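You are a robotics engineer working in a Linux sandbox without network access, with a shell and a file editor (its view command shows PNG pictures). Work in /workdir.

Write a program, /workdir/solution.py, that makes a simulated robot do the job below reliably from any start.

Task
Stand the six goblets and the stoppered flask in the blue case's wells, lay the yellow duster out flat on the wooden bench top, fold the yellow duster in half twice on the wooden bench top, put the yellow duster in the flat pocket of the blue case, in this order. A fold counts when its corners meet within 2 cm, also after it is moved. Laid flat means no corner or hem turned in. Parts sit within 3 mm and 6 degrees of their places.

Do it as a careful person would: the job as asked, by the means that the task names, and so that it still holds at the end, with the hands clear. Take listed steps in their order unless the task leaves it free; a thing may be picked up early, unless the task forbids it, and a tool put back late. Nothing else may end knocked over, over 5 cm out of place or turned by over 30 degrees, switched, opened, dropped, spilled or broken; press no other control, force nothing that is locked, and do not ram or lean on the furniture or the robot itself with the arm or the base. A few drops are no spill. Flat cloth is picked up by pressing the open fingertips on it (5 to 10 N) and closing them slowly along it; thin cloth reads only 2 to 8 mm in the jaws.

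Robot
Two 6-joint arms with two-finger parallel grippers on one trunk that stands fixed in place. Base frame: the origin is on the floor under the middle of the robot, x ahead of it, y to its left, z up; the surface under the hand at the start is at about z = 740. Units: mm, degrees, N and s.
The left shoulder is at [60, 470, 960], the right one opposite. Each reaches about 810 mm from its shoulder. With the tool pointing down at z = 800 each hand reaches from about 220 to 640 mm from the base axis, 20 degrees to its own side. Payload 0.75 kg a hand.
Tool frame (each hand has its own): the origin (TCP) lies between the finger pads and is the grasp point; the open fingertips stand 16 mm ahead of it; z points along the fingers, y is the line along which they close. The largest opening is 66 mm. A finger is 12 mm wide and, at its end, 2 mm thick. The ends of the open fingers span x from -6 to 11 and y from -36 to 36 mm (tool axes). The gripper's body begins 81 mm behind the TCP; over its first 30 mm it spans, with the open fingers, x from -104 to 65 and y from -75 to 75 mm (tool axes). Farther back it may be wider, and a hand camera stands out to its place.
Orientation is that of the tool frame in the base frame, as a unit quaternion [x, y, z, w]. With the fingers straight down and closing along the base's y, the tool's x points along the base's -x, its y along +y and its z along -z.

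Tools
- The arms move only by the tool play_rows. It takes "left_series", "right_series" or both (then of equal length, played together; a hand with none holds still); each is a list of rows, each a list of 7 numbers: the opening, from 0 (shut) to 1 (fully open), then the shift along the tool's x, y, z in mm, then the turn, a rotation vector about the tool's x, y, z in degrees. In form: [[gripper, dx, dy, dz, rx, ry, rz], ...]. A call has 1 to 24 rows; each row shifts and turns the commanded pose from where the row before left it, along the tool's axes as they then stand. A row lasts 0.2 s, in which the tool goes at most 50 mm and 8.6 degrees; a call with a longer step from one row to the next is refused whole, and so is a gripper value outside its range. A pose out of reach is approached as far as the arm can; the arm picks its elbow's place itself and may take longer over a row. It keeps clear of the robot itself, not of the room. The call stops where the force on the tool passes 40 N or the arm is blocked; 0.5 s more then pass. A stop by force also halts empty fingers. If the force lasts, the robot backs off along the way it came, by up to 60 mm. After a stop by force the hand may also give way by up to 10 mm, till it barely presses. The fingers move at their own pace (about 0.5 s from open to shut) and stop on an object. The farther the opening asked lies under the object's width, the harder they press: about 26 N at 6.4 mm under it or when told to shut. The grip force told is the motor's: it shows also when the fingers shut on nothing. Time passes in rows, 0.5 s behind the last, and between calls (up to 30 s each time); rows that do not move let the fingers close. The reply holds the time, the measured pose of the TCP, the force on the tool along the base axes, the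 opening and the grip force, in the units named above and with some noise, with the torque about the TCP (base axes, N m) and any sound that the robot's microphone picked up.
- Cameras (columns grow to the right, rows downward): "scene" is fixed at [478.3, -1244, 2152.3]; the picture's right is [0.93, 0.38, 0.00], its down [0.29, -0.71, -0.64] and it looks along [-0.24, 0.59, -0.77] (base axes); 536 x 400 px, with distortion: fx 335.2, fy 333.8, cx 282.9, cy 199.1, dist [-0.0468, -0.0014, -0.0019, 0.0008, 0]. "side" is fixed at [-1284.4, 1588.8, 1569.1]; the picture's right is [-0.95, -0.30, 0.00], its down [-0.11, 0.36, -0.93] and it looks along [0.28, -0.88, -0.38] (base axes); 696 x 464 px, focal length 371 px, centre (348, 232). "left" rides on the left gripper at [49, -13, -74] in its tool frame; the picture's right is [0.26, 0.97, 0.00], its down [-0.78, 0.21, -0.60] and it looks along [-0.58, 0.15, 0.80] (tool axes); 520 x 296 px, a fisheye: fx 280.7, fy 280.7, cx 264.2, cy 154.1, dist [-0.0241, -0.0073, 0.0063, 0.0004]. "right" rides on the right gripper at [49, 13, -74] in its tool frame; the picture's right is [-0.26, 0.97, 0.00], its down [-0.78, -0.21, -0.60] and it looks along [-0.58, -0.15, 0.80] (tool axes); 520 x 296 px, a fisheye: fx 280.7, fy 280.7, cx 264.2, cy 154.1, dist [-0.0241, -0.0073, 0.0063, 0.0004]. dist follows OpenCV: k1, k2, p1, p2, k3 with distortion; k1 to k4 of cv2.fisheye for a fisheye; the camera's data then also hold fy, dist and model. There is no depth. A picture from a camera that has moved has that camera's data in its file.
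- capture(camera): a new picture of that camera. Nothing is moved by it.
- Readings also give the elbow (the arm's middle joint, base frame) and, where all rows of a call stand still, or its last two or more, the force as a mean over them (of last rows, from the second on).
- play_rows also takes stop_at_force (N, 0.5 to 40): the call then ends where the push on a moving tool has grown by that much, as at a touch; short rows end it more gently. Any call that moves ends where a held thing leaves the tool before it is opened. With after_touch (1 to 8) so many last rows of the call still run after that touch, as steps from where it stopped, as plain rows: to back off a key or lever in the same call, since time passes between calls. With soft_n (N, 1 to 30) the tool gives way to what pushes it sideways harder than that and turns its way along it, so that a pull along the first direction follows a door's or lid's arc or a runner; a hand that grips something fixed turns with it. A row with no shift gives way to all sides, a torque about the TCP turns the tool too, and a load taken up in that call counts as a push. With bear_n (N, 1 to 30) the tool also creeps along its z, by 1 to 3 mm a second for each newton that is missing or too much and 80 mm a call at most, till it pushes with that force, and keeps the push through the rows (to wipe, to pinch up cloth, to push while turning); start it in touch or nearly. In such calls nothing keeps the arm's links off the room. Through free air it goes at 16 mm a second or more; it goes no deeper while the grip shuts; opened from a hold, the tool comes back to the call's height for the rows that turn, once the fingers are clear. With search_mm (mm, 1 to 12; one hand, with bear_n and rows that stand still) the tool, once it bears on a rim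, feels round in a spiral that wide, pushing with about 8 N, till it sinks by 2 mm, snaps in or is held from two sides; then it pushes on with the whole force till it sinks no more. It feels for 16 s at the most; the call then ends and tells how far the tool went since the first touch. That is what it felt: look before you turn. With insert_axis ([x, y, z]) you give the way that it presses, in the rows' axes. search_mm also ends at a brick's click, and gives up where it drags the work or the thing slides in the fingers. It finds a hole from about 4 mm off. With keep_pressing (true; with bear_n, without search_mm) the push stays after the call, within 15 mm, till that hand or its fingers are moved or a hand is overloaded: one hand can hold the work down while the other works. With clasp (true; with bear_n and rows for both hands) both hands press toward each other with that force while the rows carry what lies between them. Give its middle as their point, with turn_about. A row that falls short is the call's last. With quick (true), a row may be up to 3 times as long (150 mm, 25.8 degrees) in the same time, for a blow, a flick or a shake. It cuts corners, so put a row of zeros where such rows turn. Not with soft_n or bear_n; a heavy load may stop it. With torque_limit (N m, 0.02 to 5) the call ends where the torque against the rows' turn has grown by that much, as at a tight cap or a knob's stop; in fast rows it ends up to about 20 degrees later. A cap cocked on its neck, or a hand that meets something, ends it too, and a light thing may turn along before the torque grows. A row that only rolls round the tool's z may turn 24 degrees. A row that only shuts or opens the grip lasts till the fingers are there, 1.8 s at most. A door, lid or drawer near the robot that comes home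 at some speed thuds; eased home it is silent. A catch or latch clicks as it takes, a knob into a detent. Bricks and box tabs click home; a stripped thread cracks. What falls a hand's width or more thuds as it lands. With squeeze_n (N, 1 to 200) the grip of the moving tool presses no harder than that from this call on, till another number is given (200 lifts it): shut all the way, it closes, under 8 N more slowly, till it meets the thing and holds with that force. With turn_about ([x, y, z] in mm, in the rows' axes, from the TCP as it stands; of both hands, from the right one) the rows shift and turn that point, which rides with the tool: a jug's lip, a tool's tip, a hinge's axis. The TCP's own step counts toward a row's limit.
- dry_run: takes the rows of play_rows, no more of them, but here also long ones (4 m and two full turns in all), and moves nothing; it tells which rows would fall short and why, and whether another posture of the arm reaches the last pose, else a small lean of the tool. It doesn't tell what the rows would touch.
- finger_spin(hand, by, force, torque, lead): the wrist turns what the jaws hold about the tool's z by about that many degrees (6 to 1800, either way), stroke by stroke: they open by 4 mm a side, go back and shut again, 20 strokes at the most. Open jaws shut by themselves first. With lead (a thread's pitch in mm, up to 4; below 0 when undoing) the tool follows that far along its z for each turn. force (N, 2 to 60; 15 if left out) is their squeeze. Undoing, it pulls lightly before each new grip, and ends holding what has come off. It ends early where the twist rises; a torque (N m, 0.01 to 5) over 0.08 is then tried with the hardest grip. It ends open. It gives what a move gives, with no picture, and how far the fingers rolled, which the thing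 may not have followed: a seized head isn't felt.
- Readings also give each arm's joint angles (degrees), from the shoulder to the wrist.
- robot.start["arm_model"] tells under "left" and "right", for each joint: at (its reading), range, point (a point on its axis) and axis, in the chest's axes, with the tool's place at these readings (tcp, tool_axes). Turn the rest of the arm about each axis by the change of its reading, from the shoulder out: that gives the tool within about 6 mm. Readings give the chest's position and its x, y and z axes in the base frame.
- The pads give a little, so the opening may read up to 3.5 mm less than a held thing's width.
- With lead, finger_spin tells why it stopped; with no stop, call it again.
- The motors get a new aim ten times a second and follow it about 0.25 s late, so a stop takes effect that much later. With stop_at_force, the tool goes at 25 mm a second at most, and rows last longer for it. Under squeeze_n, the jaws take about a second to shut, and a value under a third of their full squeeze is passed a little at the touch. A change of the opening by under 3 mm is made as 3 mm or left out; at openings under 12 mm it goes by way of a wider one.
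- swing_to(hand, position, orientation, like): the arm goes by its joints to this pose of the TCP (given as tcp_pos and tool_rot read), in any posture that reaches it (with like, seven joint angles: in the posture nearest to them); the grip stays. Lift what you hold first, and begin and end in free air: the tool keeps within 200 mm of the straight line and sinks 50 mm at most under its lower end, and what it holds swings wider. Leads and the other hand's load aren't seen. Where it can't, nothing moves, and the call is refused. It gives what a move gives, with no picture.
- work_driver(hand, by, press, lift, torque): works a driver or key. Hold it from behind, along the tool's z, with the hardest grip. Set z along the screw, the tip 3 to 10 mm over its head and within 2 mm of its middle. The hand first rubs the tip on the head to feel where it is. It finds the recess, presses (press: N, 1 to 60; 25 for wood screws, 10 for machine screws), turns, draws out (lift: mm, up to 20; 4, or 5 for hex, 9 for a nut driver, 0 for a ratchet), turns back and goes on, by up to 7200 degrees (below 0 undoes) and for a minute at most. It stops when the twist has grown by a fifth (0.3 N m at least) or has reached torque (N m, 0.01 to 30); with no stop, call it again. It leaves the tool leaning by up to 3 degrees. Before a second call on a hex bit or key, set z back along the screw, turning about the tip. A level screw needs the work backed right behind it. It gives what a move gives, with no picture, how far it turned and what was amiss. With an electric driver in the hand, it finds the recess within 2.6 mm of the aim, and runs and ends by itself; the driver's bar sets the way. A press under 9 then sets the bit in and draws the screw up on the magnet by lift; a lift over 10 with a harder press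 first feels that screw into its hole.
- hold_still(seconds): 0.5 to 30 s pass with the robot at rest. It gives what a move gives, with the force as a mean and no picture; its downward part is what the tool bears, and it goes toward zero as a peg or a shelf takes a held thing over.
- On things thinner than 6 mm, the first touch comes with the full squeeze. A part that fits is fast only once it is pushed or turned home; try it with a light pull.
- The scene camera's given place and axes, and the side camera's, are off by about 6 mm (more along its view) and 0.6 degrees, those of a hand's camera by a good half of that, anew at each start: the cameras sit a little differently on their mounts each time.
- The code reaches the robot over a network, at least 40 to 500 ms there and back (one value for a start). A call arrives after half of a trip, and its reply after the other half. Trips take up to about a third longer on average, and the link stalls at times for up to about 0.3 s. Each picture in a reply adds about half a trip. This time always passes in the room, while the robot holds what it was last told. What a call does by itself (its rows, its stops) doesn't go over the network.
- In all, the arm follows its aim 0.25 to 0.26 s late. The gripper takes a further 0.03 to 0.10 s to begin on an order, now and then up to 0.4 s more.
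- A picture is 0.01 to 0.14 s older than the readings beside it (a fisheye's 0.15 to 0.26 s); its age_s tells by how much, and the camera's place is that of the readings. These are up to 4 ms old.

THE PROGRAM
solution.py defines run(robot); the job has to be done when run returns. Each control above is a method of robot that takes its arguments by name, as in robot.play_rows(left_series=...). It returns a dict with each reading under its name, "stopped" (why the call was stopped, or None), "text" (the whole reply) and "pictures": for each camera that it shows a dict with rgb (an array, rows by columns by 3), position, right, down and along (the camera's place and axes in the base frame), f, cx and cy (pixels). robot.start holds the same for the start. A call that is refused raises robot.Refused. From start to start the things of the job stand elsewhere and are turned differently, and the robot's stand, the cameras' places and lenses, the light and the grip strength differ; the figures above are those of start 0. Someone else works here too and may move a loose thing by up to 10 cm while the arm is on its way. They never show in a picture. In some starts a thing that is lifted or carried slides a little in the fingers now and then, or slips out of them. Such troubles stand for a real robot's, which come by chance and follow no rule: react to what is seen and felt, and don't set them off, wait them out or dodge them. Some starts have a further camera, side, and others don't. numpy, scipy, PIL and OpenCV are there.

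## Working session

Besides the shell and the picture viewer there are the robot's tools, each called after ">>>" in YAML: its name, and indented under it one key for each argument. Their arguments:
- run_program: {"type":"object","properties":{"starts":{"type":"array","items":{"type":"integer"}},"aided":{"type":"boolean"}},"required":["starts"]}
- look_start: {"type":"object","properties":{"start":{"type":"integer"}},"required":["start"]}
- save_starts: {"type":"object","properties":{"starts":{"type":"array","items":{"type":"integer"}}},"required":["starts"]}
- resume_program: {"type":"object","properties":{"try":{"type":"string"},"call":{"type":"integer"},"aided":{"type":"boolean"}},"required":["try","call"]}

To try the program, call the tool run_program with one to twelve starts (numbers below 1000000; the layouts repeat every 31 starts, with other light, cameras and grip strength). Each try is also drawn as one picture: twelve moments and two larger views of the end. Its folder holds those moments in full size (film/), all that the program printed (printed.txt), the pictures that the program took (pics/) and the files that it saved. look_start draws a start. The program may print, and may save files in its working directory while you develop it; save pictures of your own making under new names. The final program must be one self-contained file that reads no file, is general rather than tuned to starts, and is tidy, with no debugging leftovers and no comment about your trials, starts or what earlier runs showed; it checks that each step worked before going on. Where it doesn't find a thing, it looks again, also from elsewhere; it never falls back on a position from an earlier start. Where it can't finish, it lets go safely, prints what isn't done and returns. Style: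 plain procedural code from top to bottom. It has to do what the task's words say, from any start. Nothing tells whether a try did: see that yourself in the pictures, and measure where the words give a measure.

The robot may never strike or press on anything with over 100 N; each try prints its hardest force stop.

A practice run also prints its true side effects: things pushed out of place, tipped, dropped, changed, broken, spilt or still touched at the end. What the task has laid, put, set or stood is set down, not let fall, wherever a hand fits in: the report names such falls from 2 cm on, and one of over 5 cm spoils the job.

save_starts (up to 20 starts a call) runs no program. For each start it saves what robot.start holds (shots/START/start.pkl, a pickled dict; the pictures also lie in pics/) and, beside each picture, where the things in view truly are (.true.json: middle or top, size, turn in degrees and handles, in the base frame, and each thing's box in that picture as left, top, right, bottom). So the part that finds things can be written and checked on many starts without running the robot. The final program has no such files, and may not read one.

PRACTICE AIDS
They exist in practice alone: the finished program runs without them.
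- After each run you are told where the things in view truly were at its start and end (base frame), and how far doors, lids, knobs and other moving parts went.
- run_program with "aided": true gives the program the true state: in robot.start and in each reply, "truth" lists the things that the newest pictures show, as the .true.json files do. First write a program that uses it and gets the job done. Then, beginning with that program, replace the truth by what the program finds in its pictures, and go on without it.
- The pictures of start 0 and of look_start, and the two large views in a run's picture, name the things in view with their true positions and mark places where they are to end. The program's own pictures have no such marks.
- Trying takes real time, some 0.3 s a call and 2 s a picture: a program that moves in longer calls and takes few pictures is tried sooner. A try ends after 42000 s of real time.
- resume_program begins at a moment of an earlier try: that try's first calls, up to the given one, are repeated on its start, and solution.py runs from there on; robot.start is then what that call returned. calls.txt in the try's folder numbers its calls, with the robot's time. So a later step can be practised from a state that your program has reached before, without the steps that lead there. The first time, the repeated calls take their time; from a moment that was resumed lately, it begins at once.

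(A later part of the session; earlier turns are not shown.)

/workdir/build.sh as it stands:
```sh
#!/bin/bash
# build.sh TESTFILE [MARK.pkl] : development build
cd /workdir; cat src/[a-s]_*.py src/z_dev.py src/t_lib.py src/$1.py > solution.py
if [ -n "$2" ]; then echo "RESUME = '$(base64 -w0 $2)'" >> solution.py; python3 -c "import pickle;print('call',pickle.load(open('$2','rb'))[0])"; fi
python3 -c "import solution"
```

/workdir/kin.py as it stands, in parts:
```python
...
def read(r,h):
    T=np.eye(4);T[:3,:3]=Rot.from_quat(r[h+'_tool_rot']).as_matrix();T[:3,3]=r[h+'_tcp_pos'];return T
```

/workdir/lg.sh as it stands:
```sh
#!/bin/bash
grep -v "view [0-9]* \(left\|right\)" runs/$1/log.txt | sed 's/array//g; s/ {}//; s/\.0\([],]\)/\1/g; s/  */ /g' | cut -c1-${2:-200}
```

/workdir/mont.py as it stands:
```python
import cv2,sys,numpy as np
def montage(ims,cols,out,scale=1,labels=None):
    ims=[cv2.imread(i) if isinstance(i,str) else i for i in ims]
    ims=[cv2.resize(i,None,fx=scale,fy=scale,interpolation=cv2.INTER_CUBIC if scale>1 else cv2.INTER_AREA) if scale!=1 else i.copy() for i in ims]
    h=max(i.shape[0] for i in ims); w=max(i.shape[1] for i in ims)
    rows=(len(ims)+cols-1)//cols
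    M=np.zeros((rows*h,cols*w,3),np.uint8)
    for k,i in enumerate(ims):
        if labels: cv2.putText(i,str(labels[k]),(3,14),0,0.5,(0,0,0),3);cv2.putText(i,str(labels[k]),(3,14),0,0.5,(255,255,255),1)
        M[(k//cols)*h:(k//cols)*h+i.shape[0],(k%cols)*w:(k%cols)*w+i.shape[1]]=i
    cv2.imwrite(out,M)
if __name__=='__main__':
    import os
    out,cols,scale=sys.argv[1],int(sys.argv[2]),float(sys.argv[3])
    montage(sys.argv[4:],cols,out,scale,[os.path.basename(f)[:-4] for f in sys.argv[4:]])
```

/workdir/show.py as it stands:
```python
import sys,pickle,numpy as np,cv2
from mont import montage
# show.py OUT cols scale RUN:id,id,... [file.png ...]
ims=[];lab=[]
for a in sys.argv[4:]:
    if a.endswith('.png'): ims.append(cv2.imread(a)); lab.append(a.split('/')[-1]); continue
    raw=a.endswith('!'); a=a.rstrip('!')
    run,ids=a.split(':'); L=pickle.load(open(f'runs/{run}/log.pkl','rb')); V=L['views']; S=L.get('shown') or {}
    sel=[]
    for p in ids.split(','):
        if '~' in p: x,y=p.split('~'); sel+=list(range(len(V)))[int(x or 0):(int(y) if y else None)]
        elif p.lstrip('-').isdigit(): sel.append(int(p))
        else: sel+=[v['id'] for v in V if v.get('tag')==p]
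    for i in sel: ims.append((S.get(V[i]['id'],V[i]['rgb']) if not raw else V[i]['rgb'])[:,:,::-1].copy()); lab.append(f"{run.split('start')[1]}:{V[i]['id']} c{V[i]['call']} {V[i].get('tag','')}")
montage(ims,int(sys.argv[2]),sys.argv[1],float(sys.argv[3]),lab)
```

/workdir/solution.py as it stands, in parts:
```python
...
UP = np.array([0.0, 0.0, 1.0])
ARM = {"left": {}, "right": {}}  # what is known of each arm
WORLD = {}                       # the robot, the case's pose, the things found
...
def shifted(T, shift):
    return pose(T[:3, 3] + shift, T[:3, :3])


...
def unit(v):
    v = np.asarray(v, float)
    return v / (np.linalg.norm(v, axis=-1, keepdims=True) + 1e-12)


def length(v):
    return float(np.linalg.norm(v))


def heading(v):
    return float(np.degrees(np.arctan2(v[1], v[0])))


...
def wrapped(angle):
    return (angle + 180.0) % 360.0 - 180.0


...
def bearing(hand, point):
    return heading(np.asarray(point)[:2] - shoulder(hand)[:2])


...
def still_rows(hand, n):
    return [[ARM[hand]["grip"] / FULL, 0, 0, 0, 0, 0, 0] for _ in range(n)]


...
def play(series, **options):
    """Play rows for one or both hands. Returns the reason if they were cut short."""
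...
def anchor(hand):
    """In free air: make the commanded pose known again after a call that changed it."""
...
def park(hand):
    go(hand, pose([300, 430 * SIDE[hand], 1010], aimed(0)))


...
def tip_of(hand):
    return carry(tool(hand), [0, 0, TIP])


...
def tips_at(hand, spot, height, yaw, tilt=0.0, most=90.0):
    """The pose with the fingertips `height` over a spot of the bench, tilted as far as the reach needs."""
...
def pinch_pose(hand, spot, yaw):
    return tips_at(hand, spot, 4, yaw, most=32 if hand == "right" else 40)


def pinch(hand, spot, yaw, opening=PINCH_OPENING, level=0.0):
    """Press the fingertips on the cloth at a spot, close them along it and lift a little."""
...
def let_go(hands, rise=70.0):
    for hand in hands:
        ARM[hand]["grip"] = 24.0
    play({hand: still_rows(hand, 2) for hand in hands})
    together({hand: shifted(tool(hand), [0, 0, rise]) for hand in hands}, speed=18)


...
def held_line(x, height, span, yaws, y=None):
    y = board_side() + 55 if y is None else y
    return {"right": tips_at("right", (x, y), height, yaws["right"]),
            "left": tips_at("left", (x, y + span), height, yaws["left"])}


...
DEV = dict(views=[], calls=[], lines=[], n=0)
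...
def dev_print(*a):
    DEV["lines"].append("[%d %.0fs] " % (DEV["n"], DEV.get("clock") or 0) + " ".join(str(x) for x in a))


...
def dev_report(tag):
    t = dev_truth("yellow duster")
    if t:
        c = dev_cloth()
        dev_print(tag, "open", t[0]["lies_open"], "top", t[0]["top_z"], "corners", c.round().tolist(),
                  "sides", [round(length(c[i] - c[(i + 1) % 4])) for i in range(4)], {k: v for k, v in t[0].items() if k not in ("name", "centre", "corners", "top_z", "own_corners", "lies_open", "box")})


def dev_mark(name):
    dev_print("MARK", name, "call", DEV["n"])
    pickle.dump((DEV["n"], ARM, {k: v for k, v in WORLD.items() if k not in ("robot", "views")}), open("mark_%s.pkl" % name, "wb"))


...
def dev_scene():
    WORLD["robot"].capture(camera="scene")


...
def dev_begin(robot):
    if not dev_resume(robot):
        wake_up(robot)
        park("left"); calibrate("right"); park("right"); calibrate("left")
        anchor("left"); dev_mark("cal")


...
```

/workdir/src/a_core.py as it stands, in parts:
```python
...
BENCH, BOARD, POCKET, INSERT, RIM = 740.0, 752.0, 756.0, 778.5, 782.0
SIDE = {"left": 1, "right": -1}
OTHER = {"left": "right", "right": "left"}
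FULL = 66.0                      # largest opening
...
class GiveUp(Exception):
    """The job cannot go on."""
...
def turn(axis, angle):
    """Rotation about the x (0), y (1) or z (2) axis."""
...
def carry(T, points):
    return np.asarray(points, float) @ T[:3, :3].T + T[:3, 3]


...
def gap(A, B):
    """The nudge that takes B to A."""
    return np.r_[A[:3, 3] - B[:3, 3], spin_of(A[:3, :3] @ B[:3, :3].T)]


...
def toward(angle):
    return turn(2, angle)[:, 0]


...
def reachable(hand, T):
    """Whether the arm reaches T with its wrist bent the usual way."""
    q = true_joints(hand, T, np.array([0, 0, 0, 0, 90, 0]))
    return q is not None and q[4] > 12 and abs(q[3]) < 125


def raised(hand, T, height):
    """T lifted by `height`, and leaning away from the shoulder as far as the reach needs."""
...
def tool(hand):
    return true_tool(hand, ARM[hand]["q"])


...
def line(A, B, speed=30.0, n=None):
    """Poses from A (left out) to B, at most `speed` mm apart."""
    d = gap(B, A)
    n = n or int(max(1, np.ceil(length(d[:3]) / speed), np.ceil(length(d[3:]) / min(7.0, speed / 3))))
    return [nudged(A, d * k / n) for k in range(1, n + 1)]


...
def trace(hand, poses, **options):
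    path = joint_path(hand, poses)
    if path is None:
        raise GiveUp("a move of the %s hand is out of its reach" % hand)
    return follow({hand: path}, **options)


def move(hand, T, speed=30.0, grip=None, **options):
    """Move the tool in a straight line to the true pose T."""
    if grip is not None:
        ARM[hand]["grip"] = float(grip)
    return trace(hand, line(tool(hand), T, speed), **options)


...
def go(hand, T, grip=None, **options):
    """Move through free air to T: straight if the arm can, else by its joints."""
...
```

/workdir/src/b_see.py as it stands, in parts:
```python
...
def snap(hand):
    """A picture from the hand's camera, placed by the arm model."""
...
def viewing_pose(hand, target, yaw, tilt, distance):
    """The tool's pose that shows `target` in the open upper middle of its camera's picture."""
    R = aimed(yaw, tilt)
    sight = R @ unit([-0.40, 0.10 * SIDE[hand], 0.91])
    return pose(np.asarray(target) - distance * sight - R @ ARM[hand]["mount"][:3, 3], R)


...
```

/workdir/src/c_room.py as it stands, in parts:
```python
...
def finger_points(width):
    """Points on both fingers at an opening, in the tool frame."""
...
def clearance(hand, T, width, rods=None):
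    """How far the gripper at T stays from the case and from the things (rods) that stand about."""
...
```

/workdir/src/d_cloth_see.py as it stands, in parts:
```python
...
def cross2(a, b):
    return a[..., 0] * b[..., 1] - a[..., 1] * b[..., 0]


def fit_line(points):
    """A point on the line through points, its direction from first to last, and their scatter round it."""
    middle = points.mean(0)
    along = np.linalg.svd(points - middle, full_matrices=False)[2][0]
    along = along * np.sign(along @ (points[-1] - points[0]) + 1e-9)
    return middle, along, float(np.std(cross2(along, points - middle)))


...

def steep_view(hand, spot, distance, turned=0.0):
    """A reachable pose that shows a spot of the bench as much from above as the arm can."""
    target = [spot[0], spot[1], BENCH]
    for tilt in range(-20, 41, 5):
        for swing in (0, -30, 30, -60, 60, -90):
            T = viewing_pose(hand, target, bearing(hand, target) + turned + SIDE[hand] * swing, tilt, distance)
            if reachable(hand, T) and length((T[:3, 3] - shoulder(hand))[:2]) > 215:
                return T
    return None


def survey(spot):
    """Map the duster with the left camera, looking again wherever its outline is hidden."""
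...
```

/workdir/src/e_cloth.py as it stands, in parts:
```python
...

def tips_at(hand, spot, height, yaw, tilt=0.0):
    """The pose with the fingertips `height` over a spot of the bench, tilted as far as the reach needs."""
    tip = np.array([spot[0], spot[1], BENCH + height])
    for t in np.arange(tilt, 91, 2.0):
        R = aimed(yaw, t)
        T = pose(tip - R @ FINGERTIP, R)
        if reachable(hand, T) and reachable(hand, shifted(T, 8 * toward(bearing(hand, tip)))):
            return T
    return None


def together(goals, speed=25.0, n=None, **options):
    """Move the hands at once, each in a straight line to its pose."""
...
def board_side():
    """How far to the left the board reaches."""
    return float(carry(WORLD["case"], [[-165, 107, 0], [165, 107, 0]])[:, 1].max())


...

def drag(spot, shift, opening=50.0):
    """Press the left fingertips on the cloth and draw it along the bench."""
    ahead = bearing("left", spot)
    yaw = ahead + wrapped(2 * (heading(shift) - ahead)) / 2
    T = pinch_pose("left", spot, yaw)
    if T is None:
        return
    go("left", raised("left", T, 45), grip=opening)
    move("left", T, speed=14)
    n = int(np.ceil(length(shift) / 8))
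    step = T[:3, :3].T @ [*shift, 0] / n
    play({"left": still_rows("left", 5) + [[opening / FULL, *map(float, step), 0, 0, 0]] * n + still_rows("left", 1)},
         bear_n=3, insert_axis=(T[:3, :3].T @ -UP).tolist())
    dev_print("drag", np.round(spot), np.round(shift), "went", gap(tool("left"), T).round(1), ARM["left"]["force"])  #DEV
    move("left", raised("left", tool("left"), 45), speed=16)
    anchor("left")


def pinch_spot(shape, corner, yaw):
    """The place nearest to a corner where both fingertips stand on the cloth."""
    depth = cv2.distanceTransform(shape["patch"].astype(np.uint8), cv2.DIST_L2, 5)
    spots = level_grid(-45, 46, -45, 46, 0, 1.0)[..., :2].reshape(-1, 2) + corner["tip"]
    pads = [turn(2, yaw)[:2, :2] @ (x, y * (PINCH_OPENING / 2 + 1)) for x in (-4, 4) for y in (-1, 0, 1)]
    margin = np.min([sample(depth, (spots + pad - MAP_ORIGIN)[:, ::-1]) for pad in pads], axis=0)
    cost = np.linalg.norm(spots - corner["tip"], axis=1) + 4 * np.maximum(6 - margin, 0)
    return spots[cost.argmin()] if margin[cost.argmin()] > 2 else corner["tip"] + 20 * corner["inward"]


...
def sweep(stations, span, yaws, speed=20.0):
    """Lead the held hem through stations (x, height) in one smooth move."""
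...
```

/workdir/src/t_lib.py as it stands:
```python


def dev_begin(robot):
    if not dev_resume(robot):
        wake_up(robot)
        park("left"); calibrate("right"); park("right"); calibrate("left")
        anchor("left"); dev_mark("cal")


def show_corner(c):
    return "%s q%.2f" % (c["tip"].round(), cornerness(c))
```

View /workdir/v/a.png

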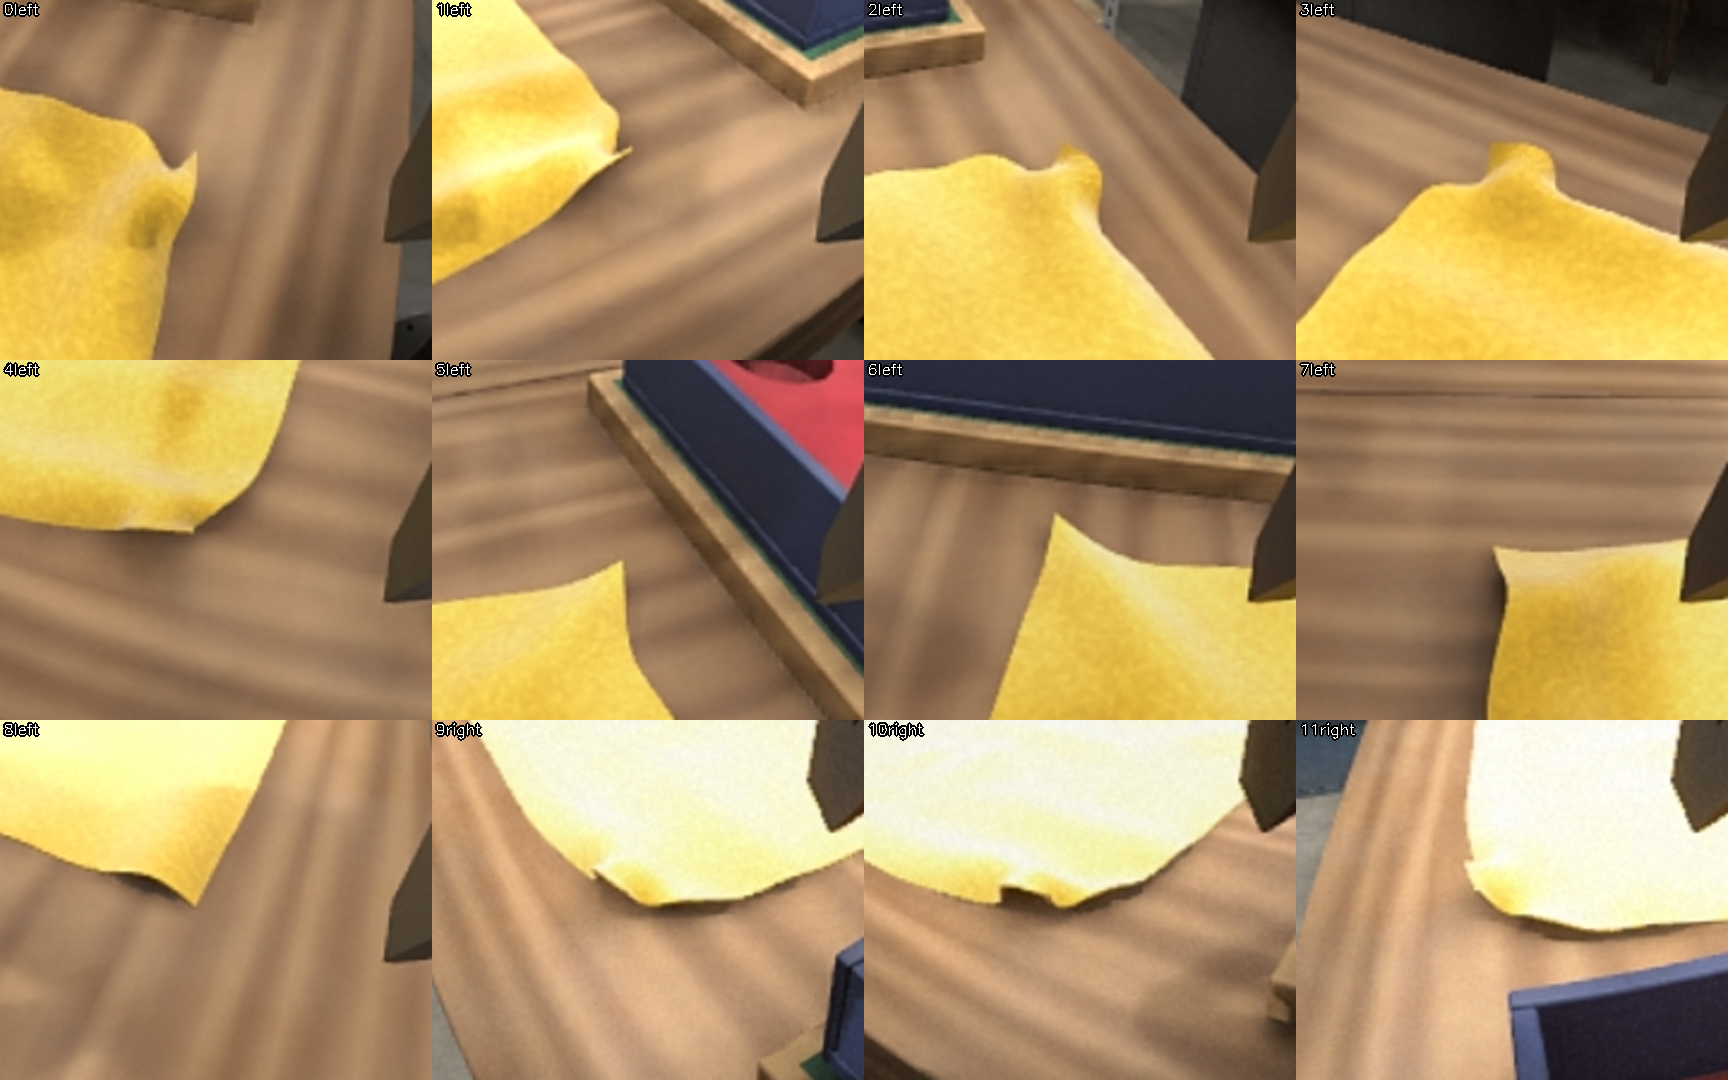

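```bash
cd /workdir
python3 - <<'EOF'
s=open('/workdir/src/d_cloth_see.py').read()
s=s.replace('''def steep_view(''','''def frame_of(shape):
    """The four-sided figure that fits the duster's outline: its corners, anticlockwise from the near right."""
    points = shape["outline"][~shape["doubtful"]]
    corners = cv2.boxPoints(cv2.minAreaRect(shape["outline"].astype(np.float32))).astype(float)
    corners = corners[np.argsort([(heading(c - corners.mean(0)) + 180) % 360 for c in corners])]
    for reach in (22, 10, 5):
        lines = []
        for a, b in zip(corners, np.roll(corners, -1, 0)):
            along = (points - a) @ (b - a) / length(b - a) ** 2
            near = points[(along > 0.1) & (along < 0.9) & (np.abs(cross2(unit(b - a), points - a)) < reach)]
            lines.append(fit_line(near)[:2] if len(near) > 0.3 * length(b - a) else (a, unit(b - a)))
        corners = np.array([p + u * cross2(q - p, v) / cross2(u, v) for (p, u), (q, v) in zip(lines[-1:] + lines, lines)])
    return corners


def steep_view(''')
open('/workdir/src/d_cloth_see.py','w').write(s)
EOF
cat > src/f_fold.py <<'EOF'


# ---------------------------------------------------------------- folding

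def nearest_yaw(hand, spot, pleat):
    """Of the two yaws that make a pleat along `pleat`, the one that twists the wrist less."""
    ahead = bearing(hand, spot)
    return ahead + wrapped(2 * (pleat - ahead)) / 2


def first_fold(frame):
    """Pinch the middles of the two side hems, lift till both halves hang together and lay them down."""
    right, left = (frame[0] + frame[1]) / 2, (frame[2] + frame[3]) / 2
    across = unit(left - right)
    poses = {"right": pinch_pose("right", right + 12 * across, heading(across)),
             "left": pinch_pose("left", left - 12 * across, heading(across) - 180)}
    if any(T is None for T in poses.values()):
        return False
    park("left")
    for hand, T in poses.items():
        if not pinch(hand, T):
            let_go([h for h in ARM if ARM[h]["grip"] == 0])
            return False
    span, yaws = length(tip_of("left") - tip_of("right")), {"right": 90, "left": -90}
    x = (right[0] + left[0]) / 2
    sweep([(x, 60), (x, 170)], span, yaws, speed=14)
    dev_mark("fold1up"); dev_scene(); dev_report("hanging")  #DEV
    sweep([(440, 165)], span, yaws)
    play({hand: still_rows(hand, 3) for hand in ARM})
    sweep([(440 - ahead, height) for ahead, height in HALF_LAYING], span, yaws, speed=14)
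    dev_scene(); dev_report("laid")  #DEV
    let_go(list(ARM))
    return True


HALF_LAYING = np.array([(0, 134), (24, 112), (60, 84), (104, 46), (130, 16), (144, 6)])
EOF
cat > src/t_fold1.py <<'EOF'


def main(robot):
    dev_begin(robot)
    shape = survey(np.array([420.0, 270.0])); frame = frame_of(shape); dev_print("frame", frame.round().tolist())
    if not first_fold(frame):
        drag(frame[[0, 3]].mean(0) + (35, 0), np.array([-35.0, 0]))
        shape = survey(np.array([400.0, 270.0])); frame = frame_of(shape); dev_print("frame", frame.round().tolist())
        first_fold(frame)
    park("right")
    shape = survey(np.array([370.0, 270.0])); dev_report("fold1"); dev_print("frame", frame_of(shape).round().tolist()); anchor("left"); dev_mark("fold1")
EOF
./build.sh t_fold1 runs/019_start5/mark_flat.pkl; cat > v/chk.py <<'EOF'
import sys; sys.path.insert(0,'/workdir')
from solution import *
import pickle
n,arm,world=pickle.load(open('runs/019_start5/mark_flat.pkl','rb'))
for h in ARM: ARM[h].update(arm[h])
WORLD.update(world)
for y in (120,135,150,165):
  for yaw in (70,83,95):
    out=[]
    for x in range(340,440,15):
        T=tips_at('right',(x,y),4,yaw)
        out.append((x,None) if T is None else (x,round(np.degrees(np.arccos(-T[2,2]))),round(clearance('right',shifted(T,-4*UP),36))))
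    print(y,yaw,out)
for x,h in [(410,60),(410,170),(440,165)]+[(440-a,h) for a,h in HALF_LAYING]:
    g=held_line(x,h,250,dict(right=90,left=-90)); print(x,h,[(round(np.degrees(np.arccos(-T[2,2]))), round(clearance(k,T,0))) for k,T in g.items()])
EOF
python3 v/chk.py
```

```text
call 179
120 70 [(340, 22, 0), (355, 24, -1), (370, 26, -2), (385, 30, -2), (400, 32, -1), (415, 36, -1), (430, 40, -2)]
120 83 [(340, 24, 0), (355, 26, -1), (370, 28, -2), (385, 32, -2), (400, 36, 0), (415, 40, -1), (430, 48, -3)]
120 95 [(340, 26, -2), (355, 30, -2), (370, 34, -1), (385, 40, -2), (400, 50, -6), (415, None), (430, None)]
135 70 [(340, 26, 0), (355, 28, -2), (370, 32, 0), (385, 34, 1), (400, 38, -1), (415, 42, -2), (430, 46, -2)]
135 83 [(340, 28, 5), (355, 30, 3), (370, 34, 1), (385, 38, -2), (400, 42, -2), (415, 52, -9), (430, None)]
135 95 [(340, 32, 2), (355, 36, -2), (370, 42, -1), (385, None), (400, None), (415, None), (430, None)]
150 70 [(340, 32, 1), (355, 34, 1), (370, 36, -1), (385, 40, -1), (400, 44, 2), (415, 50, -6), (430, None)]
150 83 [(340, 34, 8), (355, 36, 6), (370, 40, 1), (385, 46, -2), (400, None), (415, None), (430, None)]
150 95 [(340, 40, 1), (355, 46, -2), (370, None), (385, None), (400, None), (415, None), (430, None)]
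165 70 [(340, 36, -2), (355, 40, -2), (370, 44, -1), (385, 48, -2), (400, None), (415, None), (430, None)]
165 83 [(340, 40, 2), (355, 44, -2), (370, 50, -6), (385, None), (400, None), (415, None), (430, None)]
165 95 [(340, None), (355, None), (370, None), (385, None), (400, None), (415, None), (430, None)]
410 60 [(38, 44), (0, 149)]
410 170 [(42, 137), (0, 259)]
440 165 [(44, 131), (0, 254)]
440 134 [(42, 103), (0, 223)]
416 112 [(38, 86), (0, 201)]
380 84 [(34, 66), (0, 173)]
336 46 [(30, 43), (0, 135)]
310 16 [(28, 24), (0, 105)]
296 6 [(26, 17), (0, 95)]
```

```bash
cd /workdir && python3 - <<'EOF'
import pickle
s=pickle.load(open('shots/5/start.pkl','rb'))
for j in s['arm_model']['right']['joints'] if 'joints' in s['arm_model']['right'] else s['arm_model']['right'].items(): print(j)
EOF
cat > v/chk.py <<'EOF'
import sys; sys.path.insert(0,'/workdir')
from solution import *
import pickle
n,arm,world=pickle.load(open('runs/019_start5/mark_flat.pkl','rb'))
for h in ARM: ARM[h].update(arm[h])
WORLD.update(world)
print(ARM['right']['errors'][:16].round(2))
for dy in (0,-50,-100):
  WORLD['case']=shifted(world['case'],[0,dy,0])
  for yaw in (60,75,90):
    print('dy',dy,'yaw',yaw)
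    for y in range(130,200,10):
        out=[]
        for x in range(280,460,15):
            T=tips_at('right',(x,y+dy),4,yaw)
            out.append('  .   ' if T is None else '%2d/%-3d'%(round(np.degrees(np.arccos(-T[2,2]))),round(clearance('right',shifted(T,-4*UP),36))))
        print(y,' '.join(out))
print('   ',' '.join('%-6d'%x for x in range(280,460,15)))
EOF
python3 v/chk.py
```

```text
('at', [53.27, 22.4, 0.0, 67.62, 0.04, 90.89, 52.91])
('range', [[-175.0, 175.0], [-104.0, 70.0], [0.0, 0.0], [2.0, 178.0], [-175.0, 175.0], [-105.0, 126.0], [-175.0, 175.0]])
('point', [[60.0, -470.0, -48.1], [60.0, -470.0, 0.0], [60.0, -470.0, 0.0], [161.3, -334.3, 254.7], [280.9, -174.0, 254.6], [340.7, -93.8, 254.6], [339.6, -95.1, 149.9]])
('axis', [[0.0, 0.0, 1.0], [-0.8015, 0.598, 0.0], [0.0, 0.0, 0.0], [-0.8015, 0.598, 0.0], [0.598, 0.8015, -0.0002], [-0.8015, 0.598, 0.0007], [-0.01, -0.0121, -0.9999]])
('slides', [False, False, False, False, False, False, False])
('tcp', [338.8, -96.2, 54.9])
('tool_axes', [[-0.9999, -0.0055, 0.0093], [-0.0057, 0.9999, -0.0121], [-0.0092, -0.0121, -0.9999]])
[ 2.1 -1.1 -0.5  0.1  0.1  0.   0.2  0.1 -0.1  0.6  0.4 -3.7 -0.  -0.  -0.   0.1]
dy 0 yaw 60
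130 18/3   20/2   22/1   24/0   26/-1  28/-2  30/-2  32/-1  34/0   38/0   42/-2  46/-1 
140 22/4   22/4   24/3   26/2   28/0   30/-1  32/-2  36/-1  38/0   42/0   46/-2    .   
150 24/10  26/8   28/5   30/3   32/1   34/-1  36/-1  40/0   44/-2  48/-2    .      .   
160 28/13  30/11  30/11  32/9   36/-2  38/-2  40/-2  44/-2    .      .      .      .   
170 30/18  32/15  34/12  36/10  40/-1  42/-2  46/-2    .      .      .      .      .   
180 34/21  36/19  38/17  42/11  44/2   48/-1    .      .      .      .      .      .   
190 40/14  42/12  44/9   48/3     .      .      .      .      .      .      .      .   
dy 0 yaw 75
130 18/4   20/3   22/1   24/-1  26/-1  28/0   30/-1  34/-1  36/-1  40/-2  46/-2    .   
140 20/12  22/10  24/8   26/7   28/5   30/3   34/0   38/0   40/-1  46/-2    .      .   
150 24/14  26/11  28/8   30/5   32/1   34/3   38/0   42/-1  46/1     .      .      .   
160 26/20  28/17  30/5   32/1   36/-1  38/2   42/-1  46/-1    .      .      .      .   
170 30/22  32/17  34/3   36/-1  40/-2  44/-2  48/-2    .      .      .      .      .   
180 34/23  36/17  38/3   42/-2  44/-2  50/-6    .      .      .      .      .      .   
190 38/22  40/19  42/6   46/-1    .      .      .      .      .      .      .      .   
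dy 0 yaw 90
130 20/11  20/11  24/8   26/6   28/5   32/2   36/0   40/-2  48/-2    .      .      .   
140 22/16  24/14  26/11  30/7   32/4   36/1   40/-2  46/1     .      .      .      .   
150 26/13  28/8   30/5   32/8   36/6   40/1   46/1     .      .      .      .      .   
160 28/11  32/1   34/1   38/8   42/6   48/-2    .      .      .      .      .      .   
170 32/7   36/1   38/2   42/1   48/-2    .      .      .      .      .      .      .   
180 36/7   40/-2  44/-1  50/-6    .      .      .      .      .      .      .      .   
190 42/7   46/-1  54/-9    .      .      .      .      .      .      .      .      .   
dy -50 yaw 60
130  4/12   6/10   8/9   10/8   12/6   14/5   16/4   18/3   20/2   22/1   26/-1  28/-1 
140  8/16   8/16  10/14  12/13  14/11  16/9   18/7   20/5   22/4   26/1   28/0   30/-2 
150 10/24  12/22  14/20  14/20  16/18  18/16  20/14  22/11  26/7   28/5   30/3   34/0  
160 12/30  14/28  16/25  18/23  20/21  22/18  24/14  26/11  28/8   32/1   34/-1  38/-1 
170 16/34  16/34  18/32  20/24  22/19  24/16  26/12  28/8   32/1   34/-2  38/0   42/-2 
180 18/41  20/38  22/33  24/23  26/18  28/15  30/12  32/10  34/6   38/1   42/-1  46/-2 
190 22/40  22/40  24/37  26/28  28/24  30/21  32/18  36/12  38/8   42/2   46/-1    .   
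dy -50 yaw 75
130  4/18   6/16   8/14  10/12  12/10  14/8   16/6   18/4   20/2   24/-1  26/-1  30/-1 
140  8/23   8/23  10/21  12/19  14/17  16/15  18/13  22/10  24/8   26/7   30/3   34/0  
150 10/30  12/27  14/25  14/25  16/23  18/20  22/16  24/13  26/11  30/6   34/2   38/0  
160 12/36  14/32  16/27  18/24  20/21  22/18  24/15  26/12  30/9   34/5   36/5   42/-1 
170 16/39  16/30  18/24  20/21  22/18  24/14  28/8   30/5   34/1   36/-1  42/-1  48/-2 
180 18/40  20/28  22/20  24/16  26/12  28/8   30/5   34/-2  36/-1  40/-1  46/-2    .   
190 20/42  22/30  24/22  26/19  28/15  30/12  34/6   38/1   40/-1  46/-1    .      .   
dy -50 yaw 90
130  4/26   6/24   8/22  10/20  12/18  16/14  18/12  20/10  24/7   28/4   32/2   38/-2 
140  8/32  10/30  12/28  14/25  16/23  18/20  20/18  24/13  28/9   32/4   38/-1  46/-6 
150 10/36  12/32  14/30  16/28  18/28  22/24  24/22  28/17  32/11  36/6   42/-1    .   
160 14/30  14/30  16/27  20/22  22/21  24/19  28/15  32/12  36/9   42/6     .      .   
170 16/28  18/24  20/21  22/18  24/15  28/10  32/6   36/5   40/1   50/-6    .      .   
180 20/23  20/22  24/15  26/11  28/8   32/1   36/1   40/-2  48/-2    .      .      .   
190 22/25  24/20  26/16  30/9   32/6   36/1   40/0   46/-2    .      .      .      .   
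dy -100 yaw 60
130  0/14   0/14   0/14   0/14   0/14   2/13   4/11   6/10   8/9   10/7   12/6   16/4  
140  0/23   0/23   0/23   0/23   2/21   4/19   6/18   8/16  10/14  12/12  16/8   18/7  
150  0/32   0/32   0/32   2/30   4/28   6/27   8/25  10/23  12/21  14/20  18/15  20/13 
160  0/42   2/40   2/40   4/38   6/36   8/33  10/31  12/29  14/27  18/23  20/20  22/18 
170  2/49   4/47   6/45   8/42   8/42  10/40  12/37  16/30  18/26  20/23  22/19  26/12 
180  4/56   6/54   8/51  10/46  12/43  14/39  16/35  18/32  20/28  22/25  26/18  28/14 
190  8/59   8/59  10/55  12/50  14/46  16/43  18/39  20/36  22/32  26/26  28/23  30/21 
dy -100 yaw 75
130  0/21   0/21   0/21   0/21   0/21   2/19   4/17   6/15   8/13  10/11  14/8   16/6  
140  0/30   0/30   0/30   0/30   2/28   4/26   6/24   8/22  10/20  14/16  16/14  20/11 
150  0/40   0/40   0/40   2/38   4/36   6/34   8/32  10/29  14/25  16/22  18/20  22/15 
160  0/49   2/47   2/47   4/44   6/41   8/38  10/35  14/30  16/27  18/24  22/18  24/15 
170  2/56   4/48   6/44   8/41  10/37  12/34  14/30  16/27  18/24  20/21  24/14  28/8  
180  4/58   6/50   8/45  10/42  12/38  14/34  16/31  18/27  20/23  24/16  26/12  30/5  
190  8/58   8/53  10/48  12/44  14/40  16/36  18/33  22/25  24/22  26/18  30/12  34/6  
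dy -100 yaw 90
130  0/30   0/30   0/30   0/30   0/30   2/28   4/26   6/24  10/20  12/18  16/14  20/10 
140  0/40   0/39   0/39   0/39   2/37   4/35   6/33  10/29  12/27  16/22  18/20  22/15 
150  0/48   0/47   0/47   2/45   4/43   6/40  10/36  12/34  14/32  18/28  22/24  26/19 
160  0/50   2/46   4/43   4/43   8/38  10/35  12/32  14/30  18/25  22/21  26/17  30/14 
170  2/50   4/46   6/43   8/40  10/36  12/33  14/30  18/24  20/21  24/15  28/11  34/5  
180  4/52   6/48   8/44  10/40  12/37  16/29  18/26  20/22  24/15  28/8   32/1   38/-1 
190  8/50  10/46  12/42  14/38  16/35  18/31  20/27  24/19  28/12  32/6   38/-1  46/-2 
    280    295    310    325    340    355    370    385    400    415    430    445   
```

```bash
cd /workdir && python3 - <<'EOF'
s=open('/workdir/src/e_cloth.py').read()
a=s.index('def drag('); b=s.index('def pinch_spot(')
s=s[:a]+'''def drag(spot, shift, swivel=0.0, opening=56.0):
    """Press the left fingertips on the cloth and draw it along the bench, turning it by `swivel`."""
    yaw = nearest_yaw("left", spot, heading(shift) - swivel / 2)
    T, end = pinch_pose("left", spot, yaw), pinch_pose("left", spot + shift, yaw + swivel)
    if T is None or end is None:
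        return False
    go("left", raised("left", T, 45), grip=opening)
    move("left", T, speed=14)
    trace("left", [T] * 5 + line(T, end, n=int(min(length(shift) / 8 + 1, 17))), rest=1,
          bear_n=3, insert_axis=(T[:3, :3].T @ -UP).tolist())
    dev_print("drag", np.round(spot), np.round(shift), round(swivel), "miss", gap(tool("left"), end).round(1), ARM["left"]["force"])  #DEV
    move("left", raised("left", tool("left"), 45), speed=16)
    anchor("left")
    return True


def slide(frame, shift, swivel):
    """Shift and turn the flat duster, pulling it where it follows by itself."""
    middle, way = frame.mean(0), unit(shift)
    aside = np.clip(107 ** 2 * np.radians(swivel) / max(length(shift), 1), -85, 85) * np.array([way[1], -way[0]])
    for ahead in (75, 55, 35, 15):
        arm = ahead * way + aside
        moved = shift + turn(2, swivel)[:2, :2] @ arm - arm
        if (middle + arm + moved)[0] > BENCH_EDGE + 35 and drag(middle + arm, moved, swivel):
            return


'''+s[b:]
s=s.replace('''def tips_at(''','''def nearest_yaw(hand, spot, pleat):
    """Of the two yaws that make a pleat along `pleat`, the one that twists the wrist less."""
    ahead = bearing(hand, spot)
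    return ahead + wrapped(2 * (pleat - ahead)) / 2


def tips_at(''')
open('/workdir/src/e_cloth.py','w').write(s)
s=open('/workdir/src/a_core.py').read()
s=s.replace('''SIDE = {"left"''','''BENCH_EDGE = 240.0               # x of the bench's near edge
SIDE = {"left"''',1)
open('/workdir/src/a_core.py','w').write(s)
s=open('/workdir/src/d_cloth_see.py').read()
s=s.replace('''    points = shape["outline"][~shape["doubtful"]]
''','''    points = shape["outline"][~shape["doubtful"] & (shape["outline"][:, 0] > BENCH_EDGE + 6)]
''')
open('/workdir/src/d_cloth_see.py','w').write(s)
EOF
cat > src/f_fold.py <<'EOF'


# ---------------------------------------------------------------- folding

HALF_LAYING = np.array([(0, 134), (24, 112), (60, 84), (104, 46), (130, 16), (144, 6)])


def fold_line(frame):
    """The middles of the right and the left hem."""
    return (frame[0] + frame[1]) / 2, (frame[2] + frame[3]) / 2


def right_pinch(spot, along):
    for off in (0, -8, 8, -16, 16):
        T = pinch_pose("right", spot, along + off)
        if T is not None:
            return T
    return None


def place_for_folding():
    """Where the middle of the right hem is to lie, and the fold's heading, for the right hand to pinch it."""
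    for x in range(410, 290, -10):
        along = np.interp(x, (320, 390), (68, 88))
        for y in board_side() + np.array([55, 62, 70]):
            spots = np.array([x, y]) + [(0, 0), (5, 0), (0, 4), (0, -4)]
            if all(right_pinch(spot, along) is not None for spot in spots):
                return spots[0] - 12 * toward(along)[:2], along
    raise GiveUp("the right hand cannot reach the duster beside the case")


def slide_for_folding(frame):
    right, left = fold_line(frame)
    goal, along = place_for_folding()
    dev_print("goal", goal.round(), along)  #DEV
    slide(frame, goal + length(left - right) / 2 * toward(along)[:2] - frame.mean(0), along - heading(left - right))


def first_fold(frame):
    """Pinch the middles of the two side hems, lift till both halves hang together and lay them down."""
    right, left = fold_line(frame)
    across = unit(left - right)
    poses = {"right": right_pinch(right + 12 * across, heading(across)),
             "left": pinch_pose("left", left - 12 * across, heading(across) - 180)}
    if any(T is None for T in poses.values()):
        return False
    park("left")
    for hand, T in poses.items():
        if not pinch(hand, T):
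            let_go([h for h in ARM if ARM[h]["grip"] == 0])
            return False
    dev_mark("pinched"); dev_scene(); dev_report("pinched")  #DEV
    span, yaws = length(tip_of("left") - tip_of("right")), {"right": 90, "left": -90}
    together({hand: raised(hand, tool(hand), 150) for hand in ARM}, speed=14)
    dev_scene(); dev_report("hanging")  #DEV
    sweep([(440, 165)], span, yaws)
    play({hand: still_rows(hand, 3) for hand in ARM})
    dev_mark("fold1up"); dev_scene(); dev_report("hanging")  #DEV
    sweep([(440 - ahead, height) for ahead, height in HALF_LAYING], span, yaws, speed=14)
    dev_scene(); dev_report("laid")  #DEV
    let_go(list(ARM))
    return True
EOF
cat > src/t_fold1.py <<'EOF'


def main(robot):
    dev_begin(robot)
    for k in range(3):
        shape = survey(np.array([400.0, 280.0])); frame = frame_of(shape); dev_print("frame", frame.round().tolist()); dev_report("flat")
        if first_fold(frame):
            break
        slide_for_folding(frame)
    park("right")
    shape = survey(np.array([370.0, 270.0])); dev_report("fold1"); dev_print("frame", frame_of(shape).round().tolist()); anchor("left"); dev_mark("fold1")
EOF
./build.sh t_fold1 runs/019_start5/mark_flat.pkl; cat > v/chk.py <<'EOF'
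import sys,time; sys.path.insert(0,'/workdir')
from solution import *
import pickle
n,arm,world=pickle.load(open('runs/019_start5/mark_flat.pkl','rb'))
for h in ARM: ARM[h].update(arm[h])
WORLD.update(world)
for dy in (0,-50,-100):
  WORLD['case']=shifted(world['case'],[0,dy,0]); t=time.time()
  print(place_for_folding(),time.time()-t)
EOF
python3 v/chk.py
```

```text
call 179
(array([326.1, 137.2]), np.float64(70.85714285714286)) 0.4095287322998047
(array([409.6,  93.5]), np.float64(88.0)) 0.0313265323638916
(array([409.6,  36.5]), np.float64(88.0)) 0.006597042083740234
```

>>> resume_program:
  try: "019_start5"
  call: 179
  aided: true

```text
start 5: the program ran to its end; ended at 427 s after 56 calls; force stops 0; side effects: none; picture: runs/021_start5/film.png
truly, at the start (base frame, mm): small goblet middle [320.0, -175.0, 782.0], turned -90.0 degrees; small goblet middle [544.0, -304.0, 782.0], turned 91.0 degrees; small goblet middle [402.0, -183.0, 782.0], turned 148.0 degrees; small goblet middle [356.0, -273.0, 782.0], turned -117.0 degrees; small goblet middle [473.0, -201.0, 782.0], turned 78.0 degrees; small goblet middle [460.0, -260.0, 782.0], turned -90.0 degrees; engraved flask middle [555.0, -175.0, 805.0], turned -90.0 degrees; flask stopper middle [523.0, -251.0, 771.0], turned -90.0 degrees; yellow duster middle [470.0, 350.0, 756.0], its own corners [[368.0, 333.0, 741.0], [398.0, 370.0, 766.0], [571.0, 409.0, 741.0], [481.0, 261.0, 741.0]], 28% lying open; wooden bench top top [630.0, 110.0, 740.0], turned 90.0 degrees; flat pocket of the blue case top [385.0, -17.0, 756.0], turned 90.0 degrees; goblet set board middle [445.0, -110.0, 753.0], turned -90.0 degrees; blue presentation case middle [445.0, -17.0, 767.0], turned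 -90.0 degrees
truly, at the end (base frame, mm): small goblet middle [320.0, -175.0, 782.0], turned -90.0 degrees; small goblet middle [544.0, -304.0, 782.0], turned 91.0 degrees; small goblet middle [402.0, -183.0, 782.0], turned 148.0 degrees; small goblet middle [356.0, -273.0, 782.0], turned -117.0 degrees; small goblet middle [473.0, -201.0, 782.0], turned 78.0 degrees; small goblet middle [460.0, -260.0, 782.0], turned -90.0 degrees; engraved flask middle [555.0, -175.0, 805.0], turned -90.0 degrees; flask stopper middle [523.0, -251.0, 771.0], turned -90.0 degrees; yellow duster middle [354.0, 263.0, 745.0], its own corners [[410.0, 116.0, 747.0], [389.0, 136.0, 745.0], [412.0, 406.0, 744.0], [403.0, 380.0, 742.0]], 50% lying open; wooden bench top top [630.0, 110.0, 740.0], turned 90.0 degrees; flat pocket of the blue case top [385.0, -17.0, 756.0], turned 90.0 degrees; blue presentation case middle [445.0, -17.0, 767.0], turned -90.0 degrees; goblet set board middle [445.0, -110.0, 753.0], turned -90.0 degrees
```

```bash
cd /workdir && ./lg.sh 021_start5; python3 show.py v/a.png 4 1.1 '021_start5:map'
```

```text
[187 336s] map view 3 n 4 area 74046.0 open 0.97
[187 336s] frame [[272, 143], [532, 121], [561, 387], [284, 423]]
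[187 336s] flat open 0.97 top 753.0 corners [[535, 115, 746], [280, 152, 753], [290, 420, 741], [556, 388, 741]] sides [258, 269, 268, 274]
[187 336s] goal [326. 137.] 70.85714285714286
[190 345s] drag [341. 193.] [-58. 19.] -15 miss [ 8.6 -6.4 -1. -1.4 -1.5 -0.2] [ 7.6 -5.5 8.5]
[196 352s] map view 5 n 2 area 74821.0 open 0.97
[196 352s] frame [[210, 172], [471, 98], [544, 359], [283, 441]]
[196 352s] flat open 0.97 top 753.0 corners [[469, 95, 746], [223, 179, 752], [287, 440, 741], [539, 359, 741]] sides [260, 268, 265, 274]
[196 352s] goal [326. 137.] 70.85714285714286
[199 358s] drag [312. 175.] [-12. 4.] -4 miss [ 4.2 -1.8 -1. -0.9 -0.6 -0.3] [ 5.8 -4.1 1.4]
[205 366s] map view 7 n 2 area 74842.0 open 0.98
[205 366s] frame [[208, 177], [463, 94], [543, 358], [283, 443]]
[205 366s] flat open 0.98 top 754.0 corners [[465, 94, 747], [218, 183, 751], [287, 441, 741], [538, 357, 741]] sides [262, 267, 265, 274]
[210 377s] pinch right [339. 147. 744.] yaw 90 tilt 34 down [ 1. 3.7 -0.1 1. -0.2 -0. ] [ -6.5 -10.8 8.2]
[211 382s] shut [ 8.1 4.8 -0.3 2. -0.9 -0.4] width 1.7
[217 392s] pinch left [410. 389. 744.] yaw -106 tilt 0 down [-0.6 -0.2 -1.9 -0. -0.1 0. ] [ 0. 0.9 10.2]
[218 400s] shut [-0.3 -0.7 -1.8 -0.1 0. 0.1] width 1.6
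[220 402s] MARK pinched call 220
[221 402s] pinched open 0.88 top 769.0 corners [[435, 92, 754], [227, 178, 754], [306, 439, 741], [525, 344, 741]] sides [225, 272, 239, 268]
[223 406s] hanging open 0.16 top 918.0 corners [[337, 121, 791], [325, 147, 794], [416, 401, 788], [418, 378, 802]] sides [29, 271, 27, 270]
[225 409s] MARK fold1up call 225
[226 409s] hanging open 0.13 top 914.0 corners [[436, 117, 783], [428, 134, 797], [447, 404, 782], [440, 387, 797]] sides [23, 270, 23, 270]
[228 414s] laid open 0.48 top 762.0 corners [[404, 116, 746], [384, 136, 747], [405, 408, 742], [396, 382, 742]] sides [28, 273, 28, 266]
[235 426s] map view 9 n 2 area 37980.0 open 0.5
[235 426s] fold1 open 0.5 top 763.0 corners [[407, 118, 747], [386, 138, 745], [407, 408, 744], [398, 382, 742]] sides [29, 271, 28, 264]
[235 426s] frame [[281, 130], [408, 119], [434, 410], [287, 406]]
[235 426s] MARK fold1 call 235
[235 426s] real time 170
```

View /workdir/v/a.png

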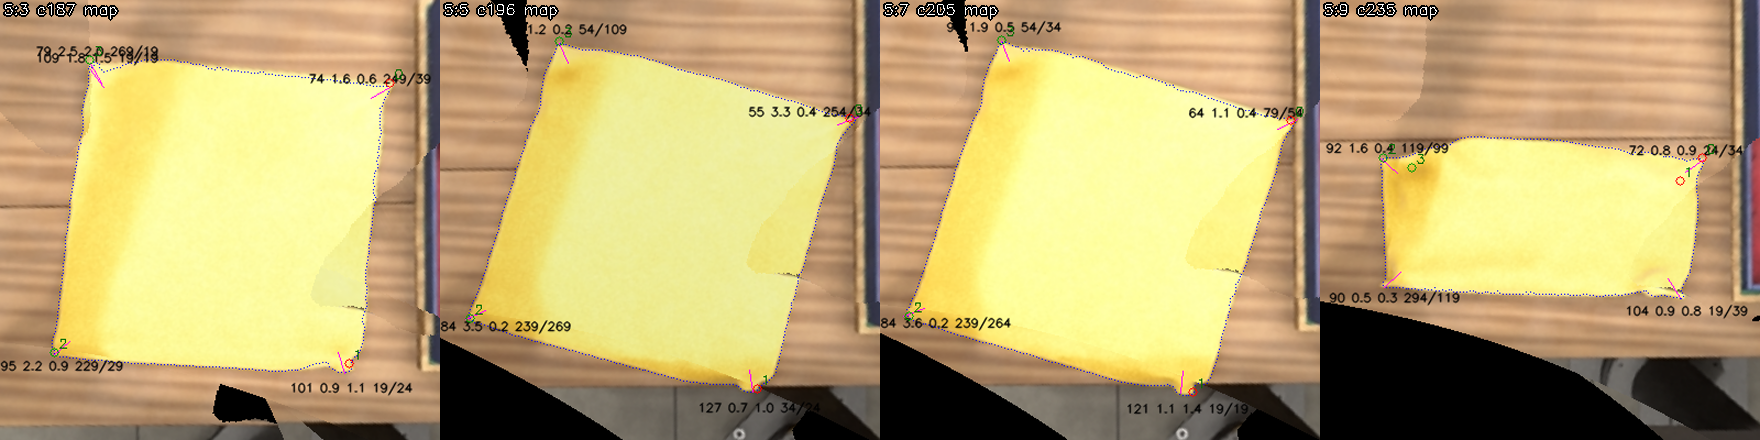

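```bash
cd /workdir && cat > src/t_look.py <<'EOF'


def main(robot):
    dev_begin(robot)
    for spot, yaw, tilt, dist in (((380, 385), -90, 30, 190), ((380, 385), -150, 30, 190), ((350, 390), -90, 50, 215), ((400, 270), -170, 35, 230), ((360, 130), -90, 10, 190), ((390, 135), -150, 25, 190),
                                  ((300, 270), -40, 10, 230), ((300, 390), -60, 25, 190)):
        T = viewing_pose("left", [*spot, BENCH], yaw, tilt, dist)
        if reachable("left", T) and clearance("left", T, FULL) > 12 and carry(T, finger_points(FULL))[:, 2].min() > 765:
            go("left", raised("left", T, 30), grip=FULL); go("left", T, rest=2); snap("left")
        else:
            dev_print("no", spot, yaw, tilt)
    park("left")
    for yaw, tilt, dist in ((75, 30, 200), (50, 35, 210), (85, 45, 230)):
        T = viewing_pose("right", [360, 135, BENCH], yaw, tilt, dist)
        if reachable("right", T) and clearance("right", T, FULL) > 8:
            go("right", raised("right", T, 60), grip=FULL); go("right", T, rest=2); snap("right")
        else:
            dev_print("no", yaw, tilt)
EOF
./build.sh t_look runs/021_start5/mark_fold1.pkl
```

```text
call 235
```

>>> resume_program:
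  try: "021_start5"
  call: 235
  aided: true

```text
start 5: the program ran to its end; ended at 478 s after 34 calls; force stops 0; side effects: none; picture: runs/022_start5/film.png
truly, at the start (base frame, mm): small goblet middle [320.0, -175.0, 782.0], turned -90.0 degrees; small goblet middle [544.0, -304.0, 782.0], turned 91.0 degrees; small goblet middle [402.0, -183.0, 782.0], turned 148.0 degrees; small goblet middle [356.0, -273.0, 782.0], turned -117.0 degrees; small goblet middle [473.0, -201.0, 782.0], turned 78.0 degrees; small goblet middle [460.0, -260.0, 782.0], turned -90.0 degrees; engraved flask middle [555.0, -175.0, 805.0], turned -90.0 degrees; flask stopper middle [523.0, -251.0, 771.0], turned -90.0 degrees; yellow duster middle [470.0, 350.0, 756.0], its own corners [[368.0, 333.0, 741.0], [398.0, 370.0, 766.0], [571.0, 409.0, 741.0], [481.0, 261.0, 741.0]], 28% lying open; wooden bench top top [630.0, 110.0, 740.0], turned 90.0 degrees; flat pocket of the blue case top [385.0, -17.0, 756.0], turned 90.0 degrees; goblet set board middle [445.0, -110.0, 753.0], turned -90.0 degrees; blue presentation case middle [445.0, -17.0, 767.0], turned -90.0 degrees
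truly, at the end (base frame, mm): small goblet middle [320.0, -175.0, 782.0], turned -90.0 degrees; small goblet middle [544.0, -304.0, 782.0], turned 91.0 degrees; small goblet middle [402.0, -183.0, 782.0], turned 148.0 degrees; small goblet middle [356.0, -273.0, 782.0], turned -117.0 degrees; small goblet middle [473.0, -201.0, 782.0], turned 78.0 degrees; small goblet middle [460.0, -260.0, 782.0], turned -90.0 degrees; engraved flask middle [555.0, -175.0, 805.0], turned -90.0 degrees; flask stopper middle [523.0, -251.0, 771.0], turned -90.0 degrees; yellow duster middle [354.0, 263.0, 745.0], its own corners [[410.0, 116.0, 747.0], [389.0, 136.0, 745.0], [412.0, 406.0, 744.0], [403.0, 380.0, 742.0]], 50% lying open; wooden bench top top [630.0, 110.0, 740.0], turned 90.0 degrees; flat pocket of the blue case top [385.0, -17.0, 756.0], turned 90.0 degrees; blue presentation case middle [445.0, -17.0, 767.0], turned -90.0 degrees; goblet set board middle [445.0, -110.0, 753.0], turned -90.0 degrees; goblet set leaflet middle [754.0, -103.0, 873.0], turned -89.0 degrees
```

```bash
cd /workdir && ./lg.sh 022_start5; cat > crop.py <<'EOF'
import pickle,sys,numpy as np,cv2
from mont import montage
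L=pickle.load(open('/workdir/runs/%s/log.pkl'%sys.argv[1],'rb'))
V=L['views']
if len(sys.argv)>2: V=[V[int(i)] for i in sys.argv[2].split(',')]
def enh(im):
    im=im.astype(np.float32); 
    return np.clip(255*(im/255)**1.8,0,255).astype(np.uint8)
ims=[cv2.resize(enh(v['rgb'][0:200,140:400,::-1][::-1,::-1]),None,fx=1.9,fy=1.9,interpolation=cv2.INTER_CUBIC) for v in V]
montage(ims,4,'v/a.png',1.0,[str(v['id'])+v['hand'] for v in V])
EOF
python3 crop.py 022_start5
```

```text
[269 478s] real time 40
```

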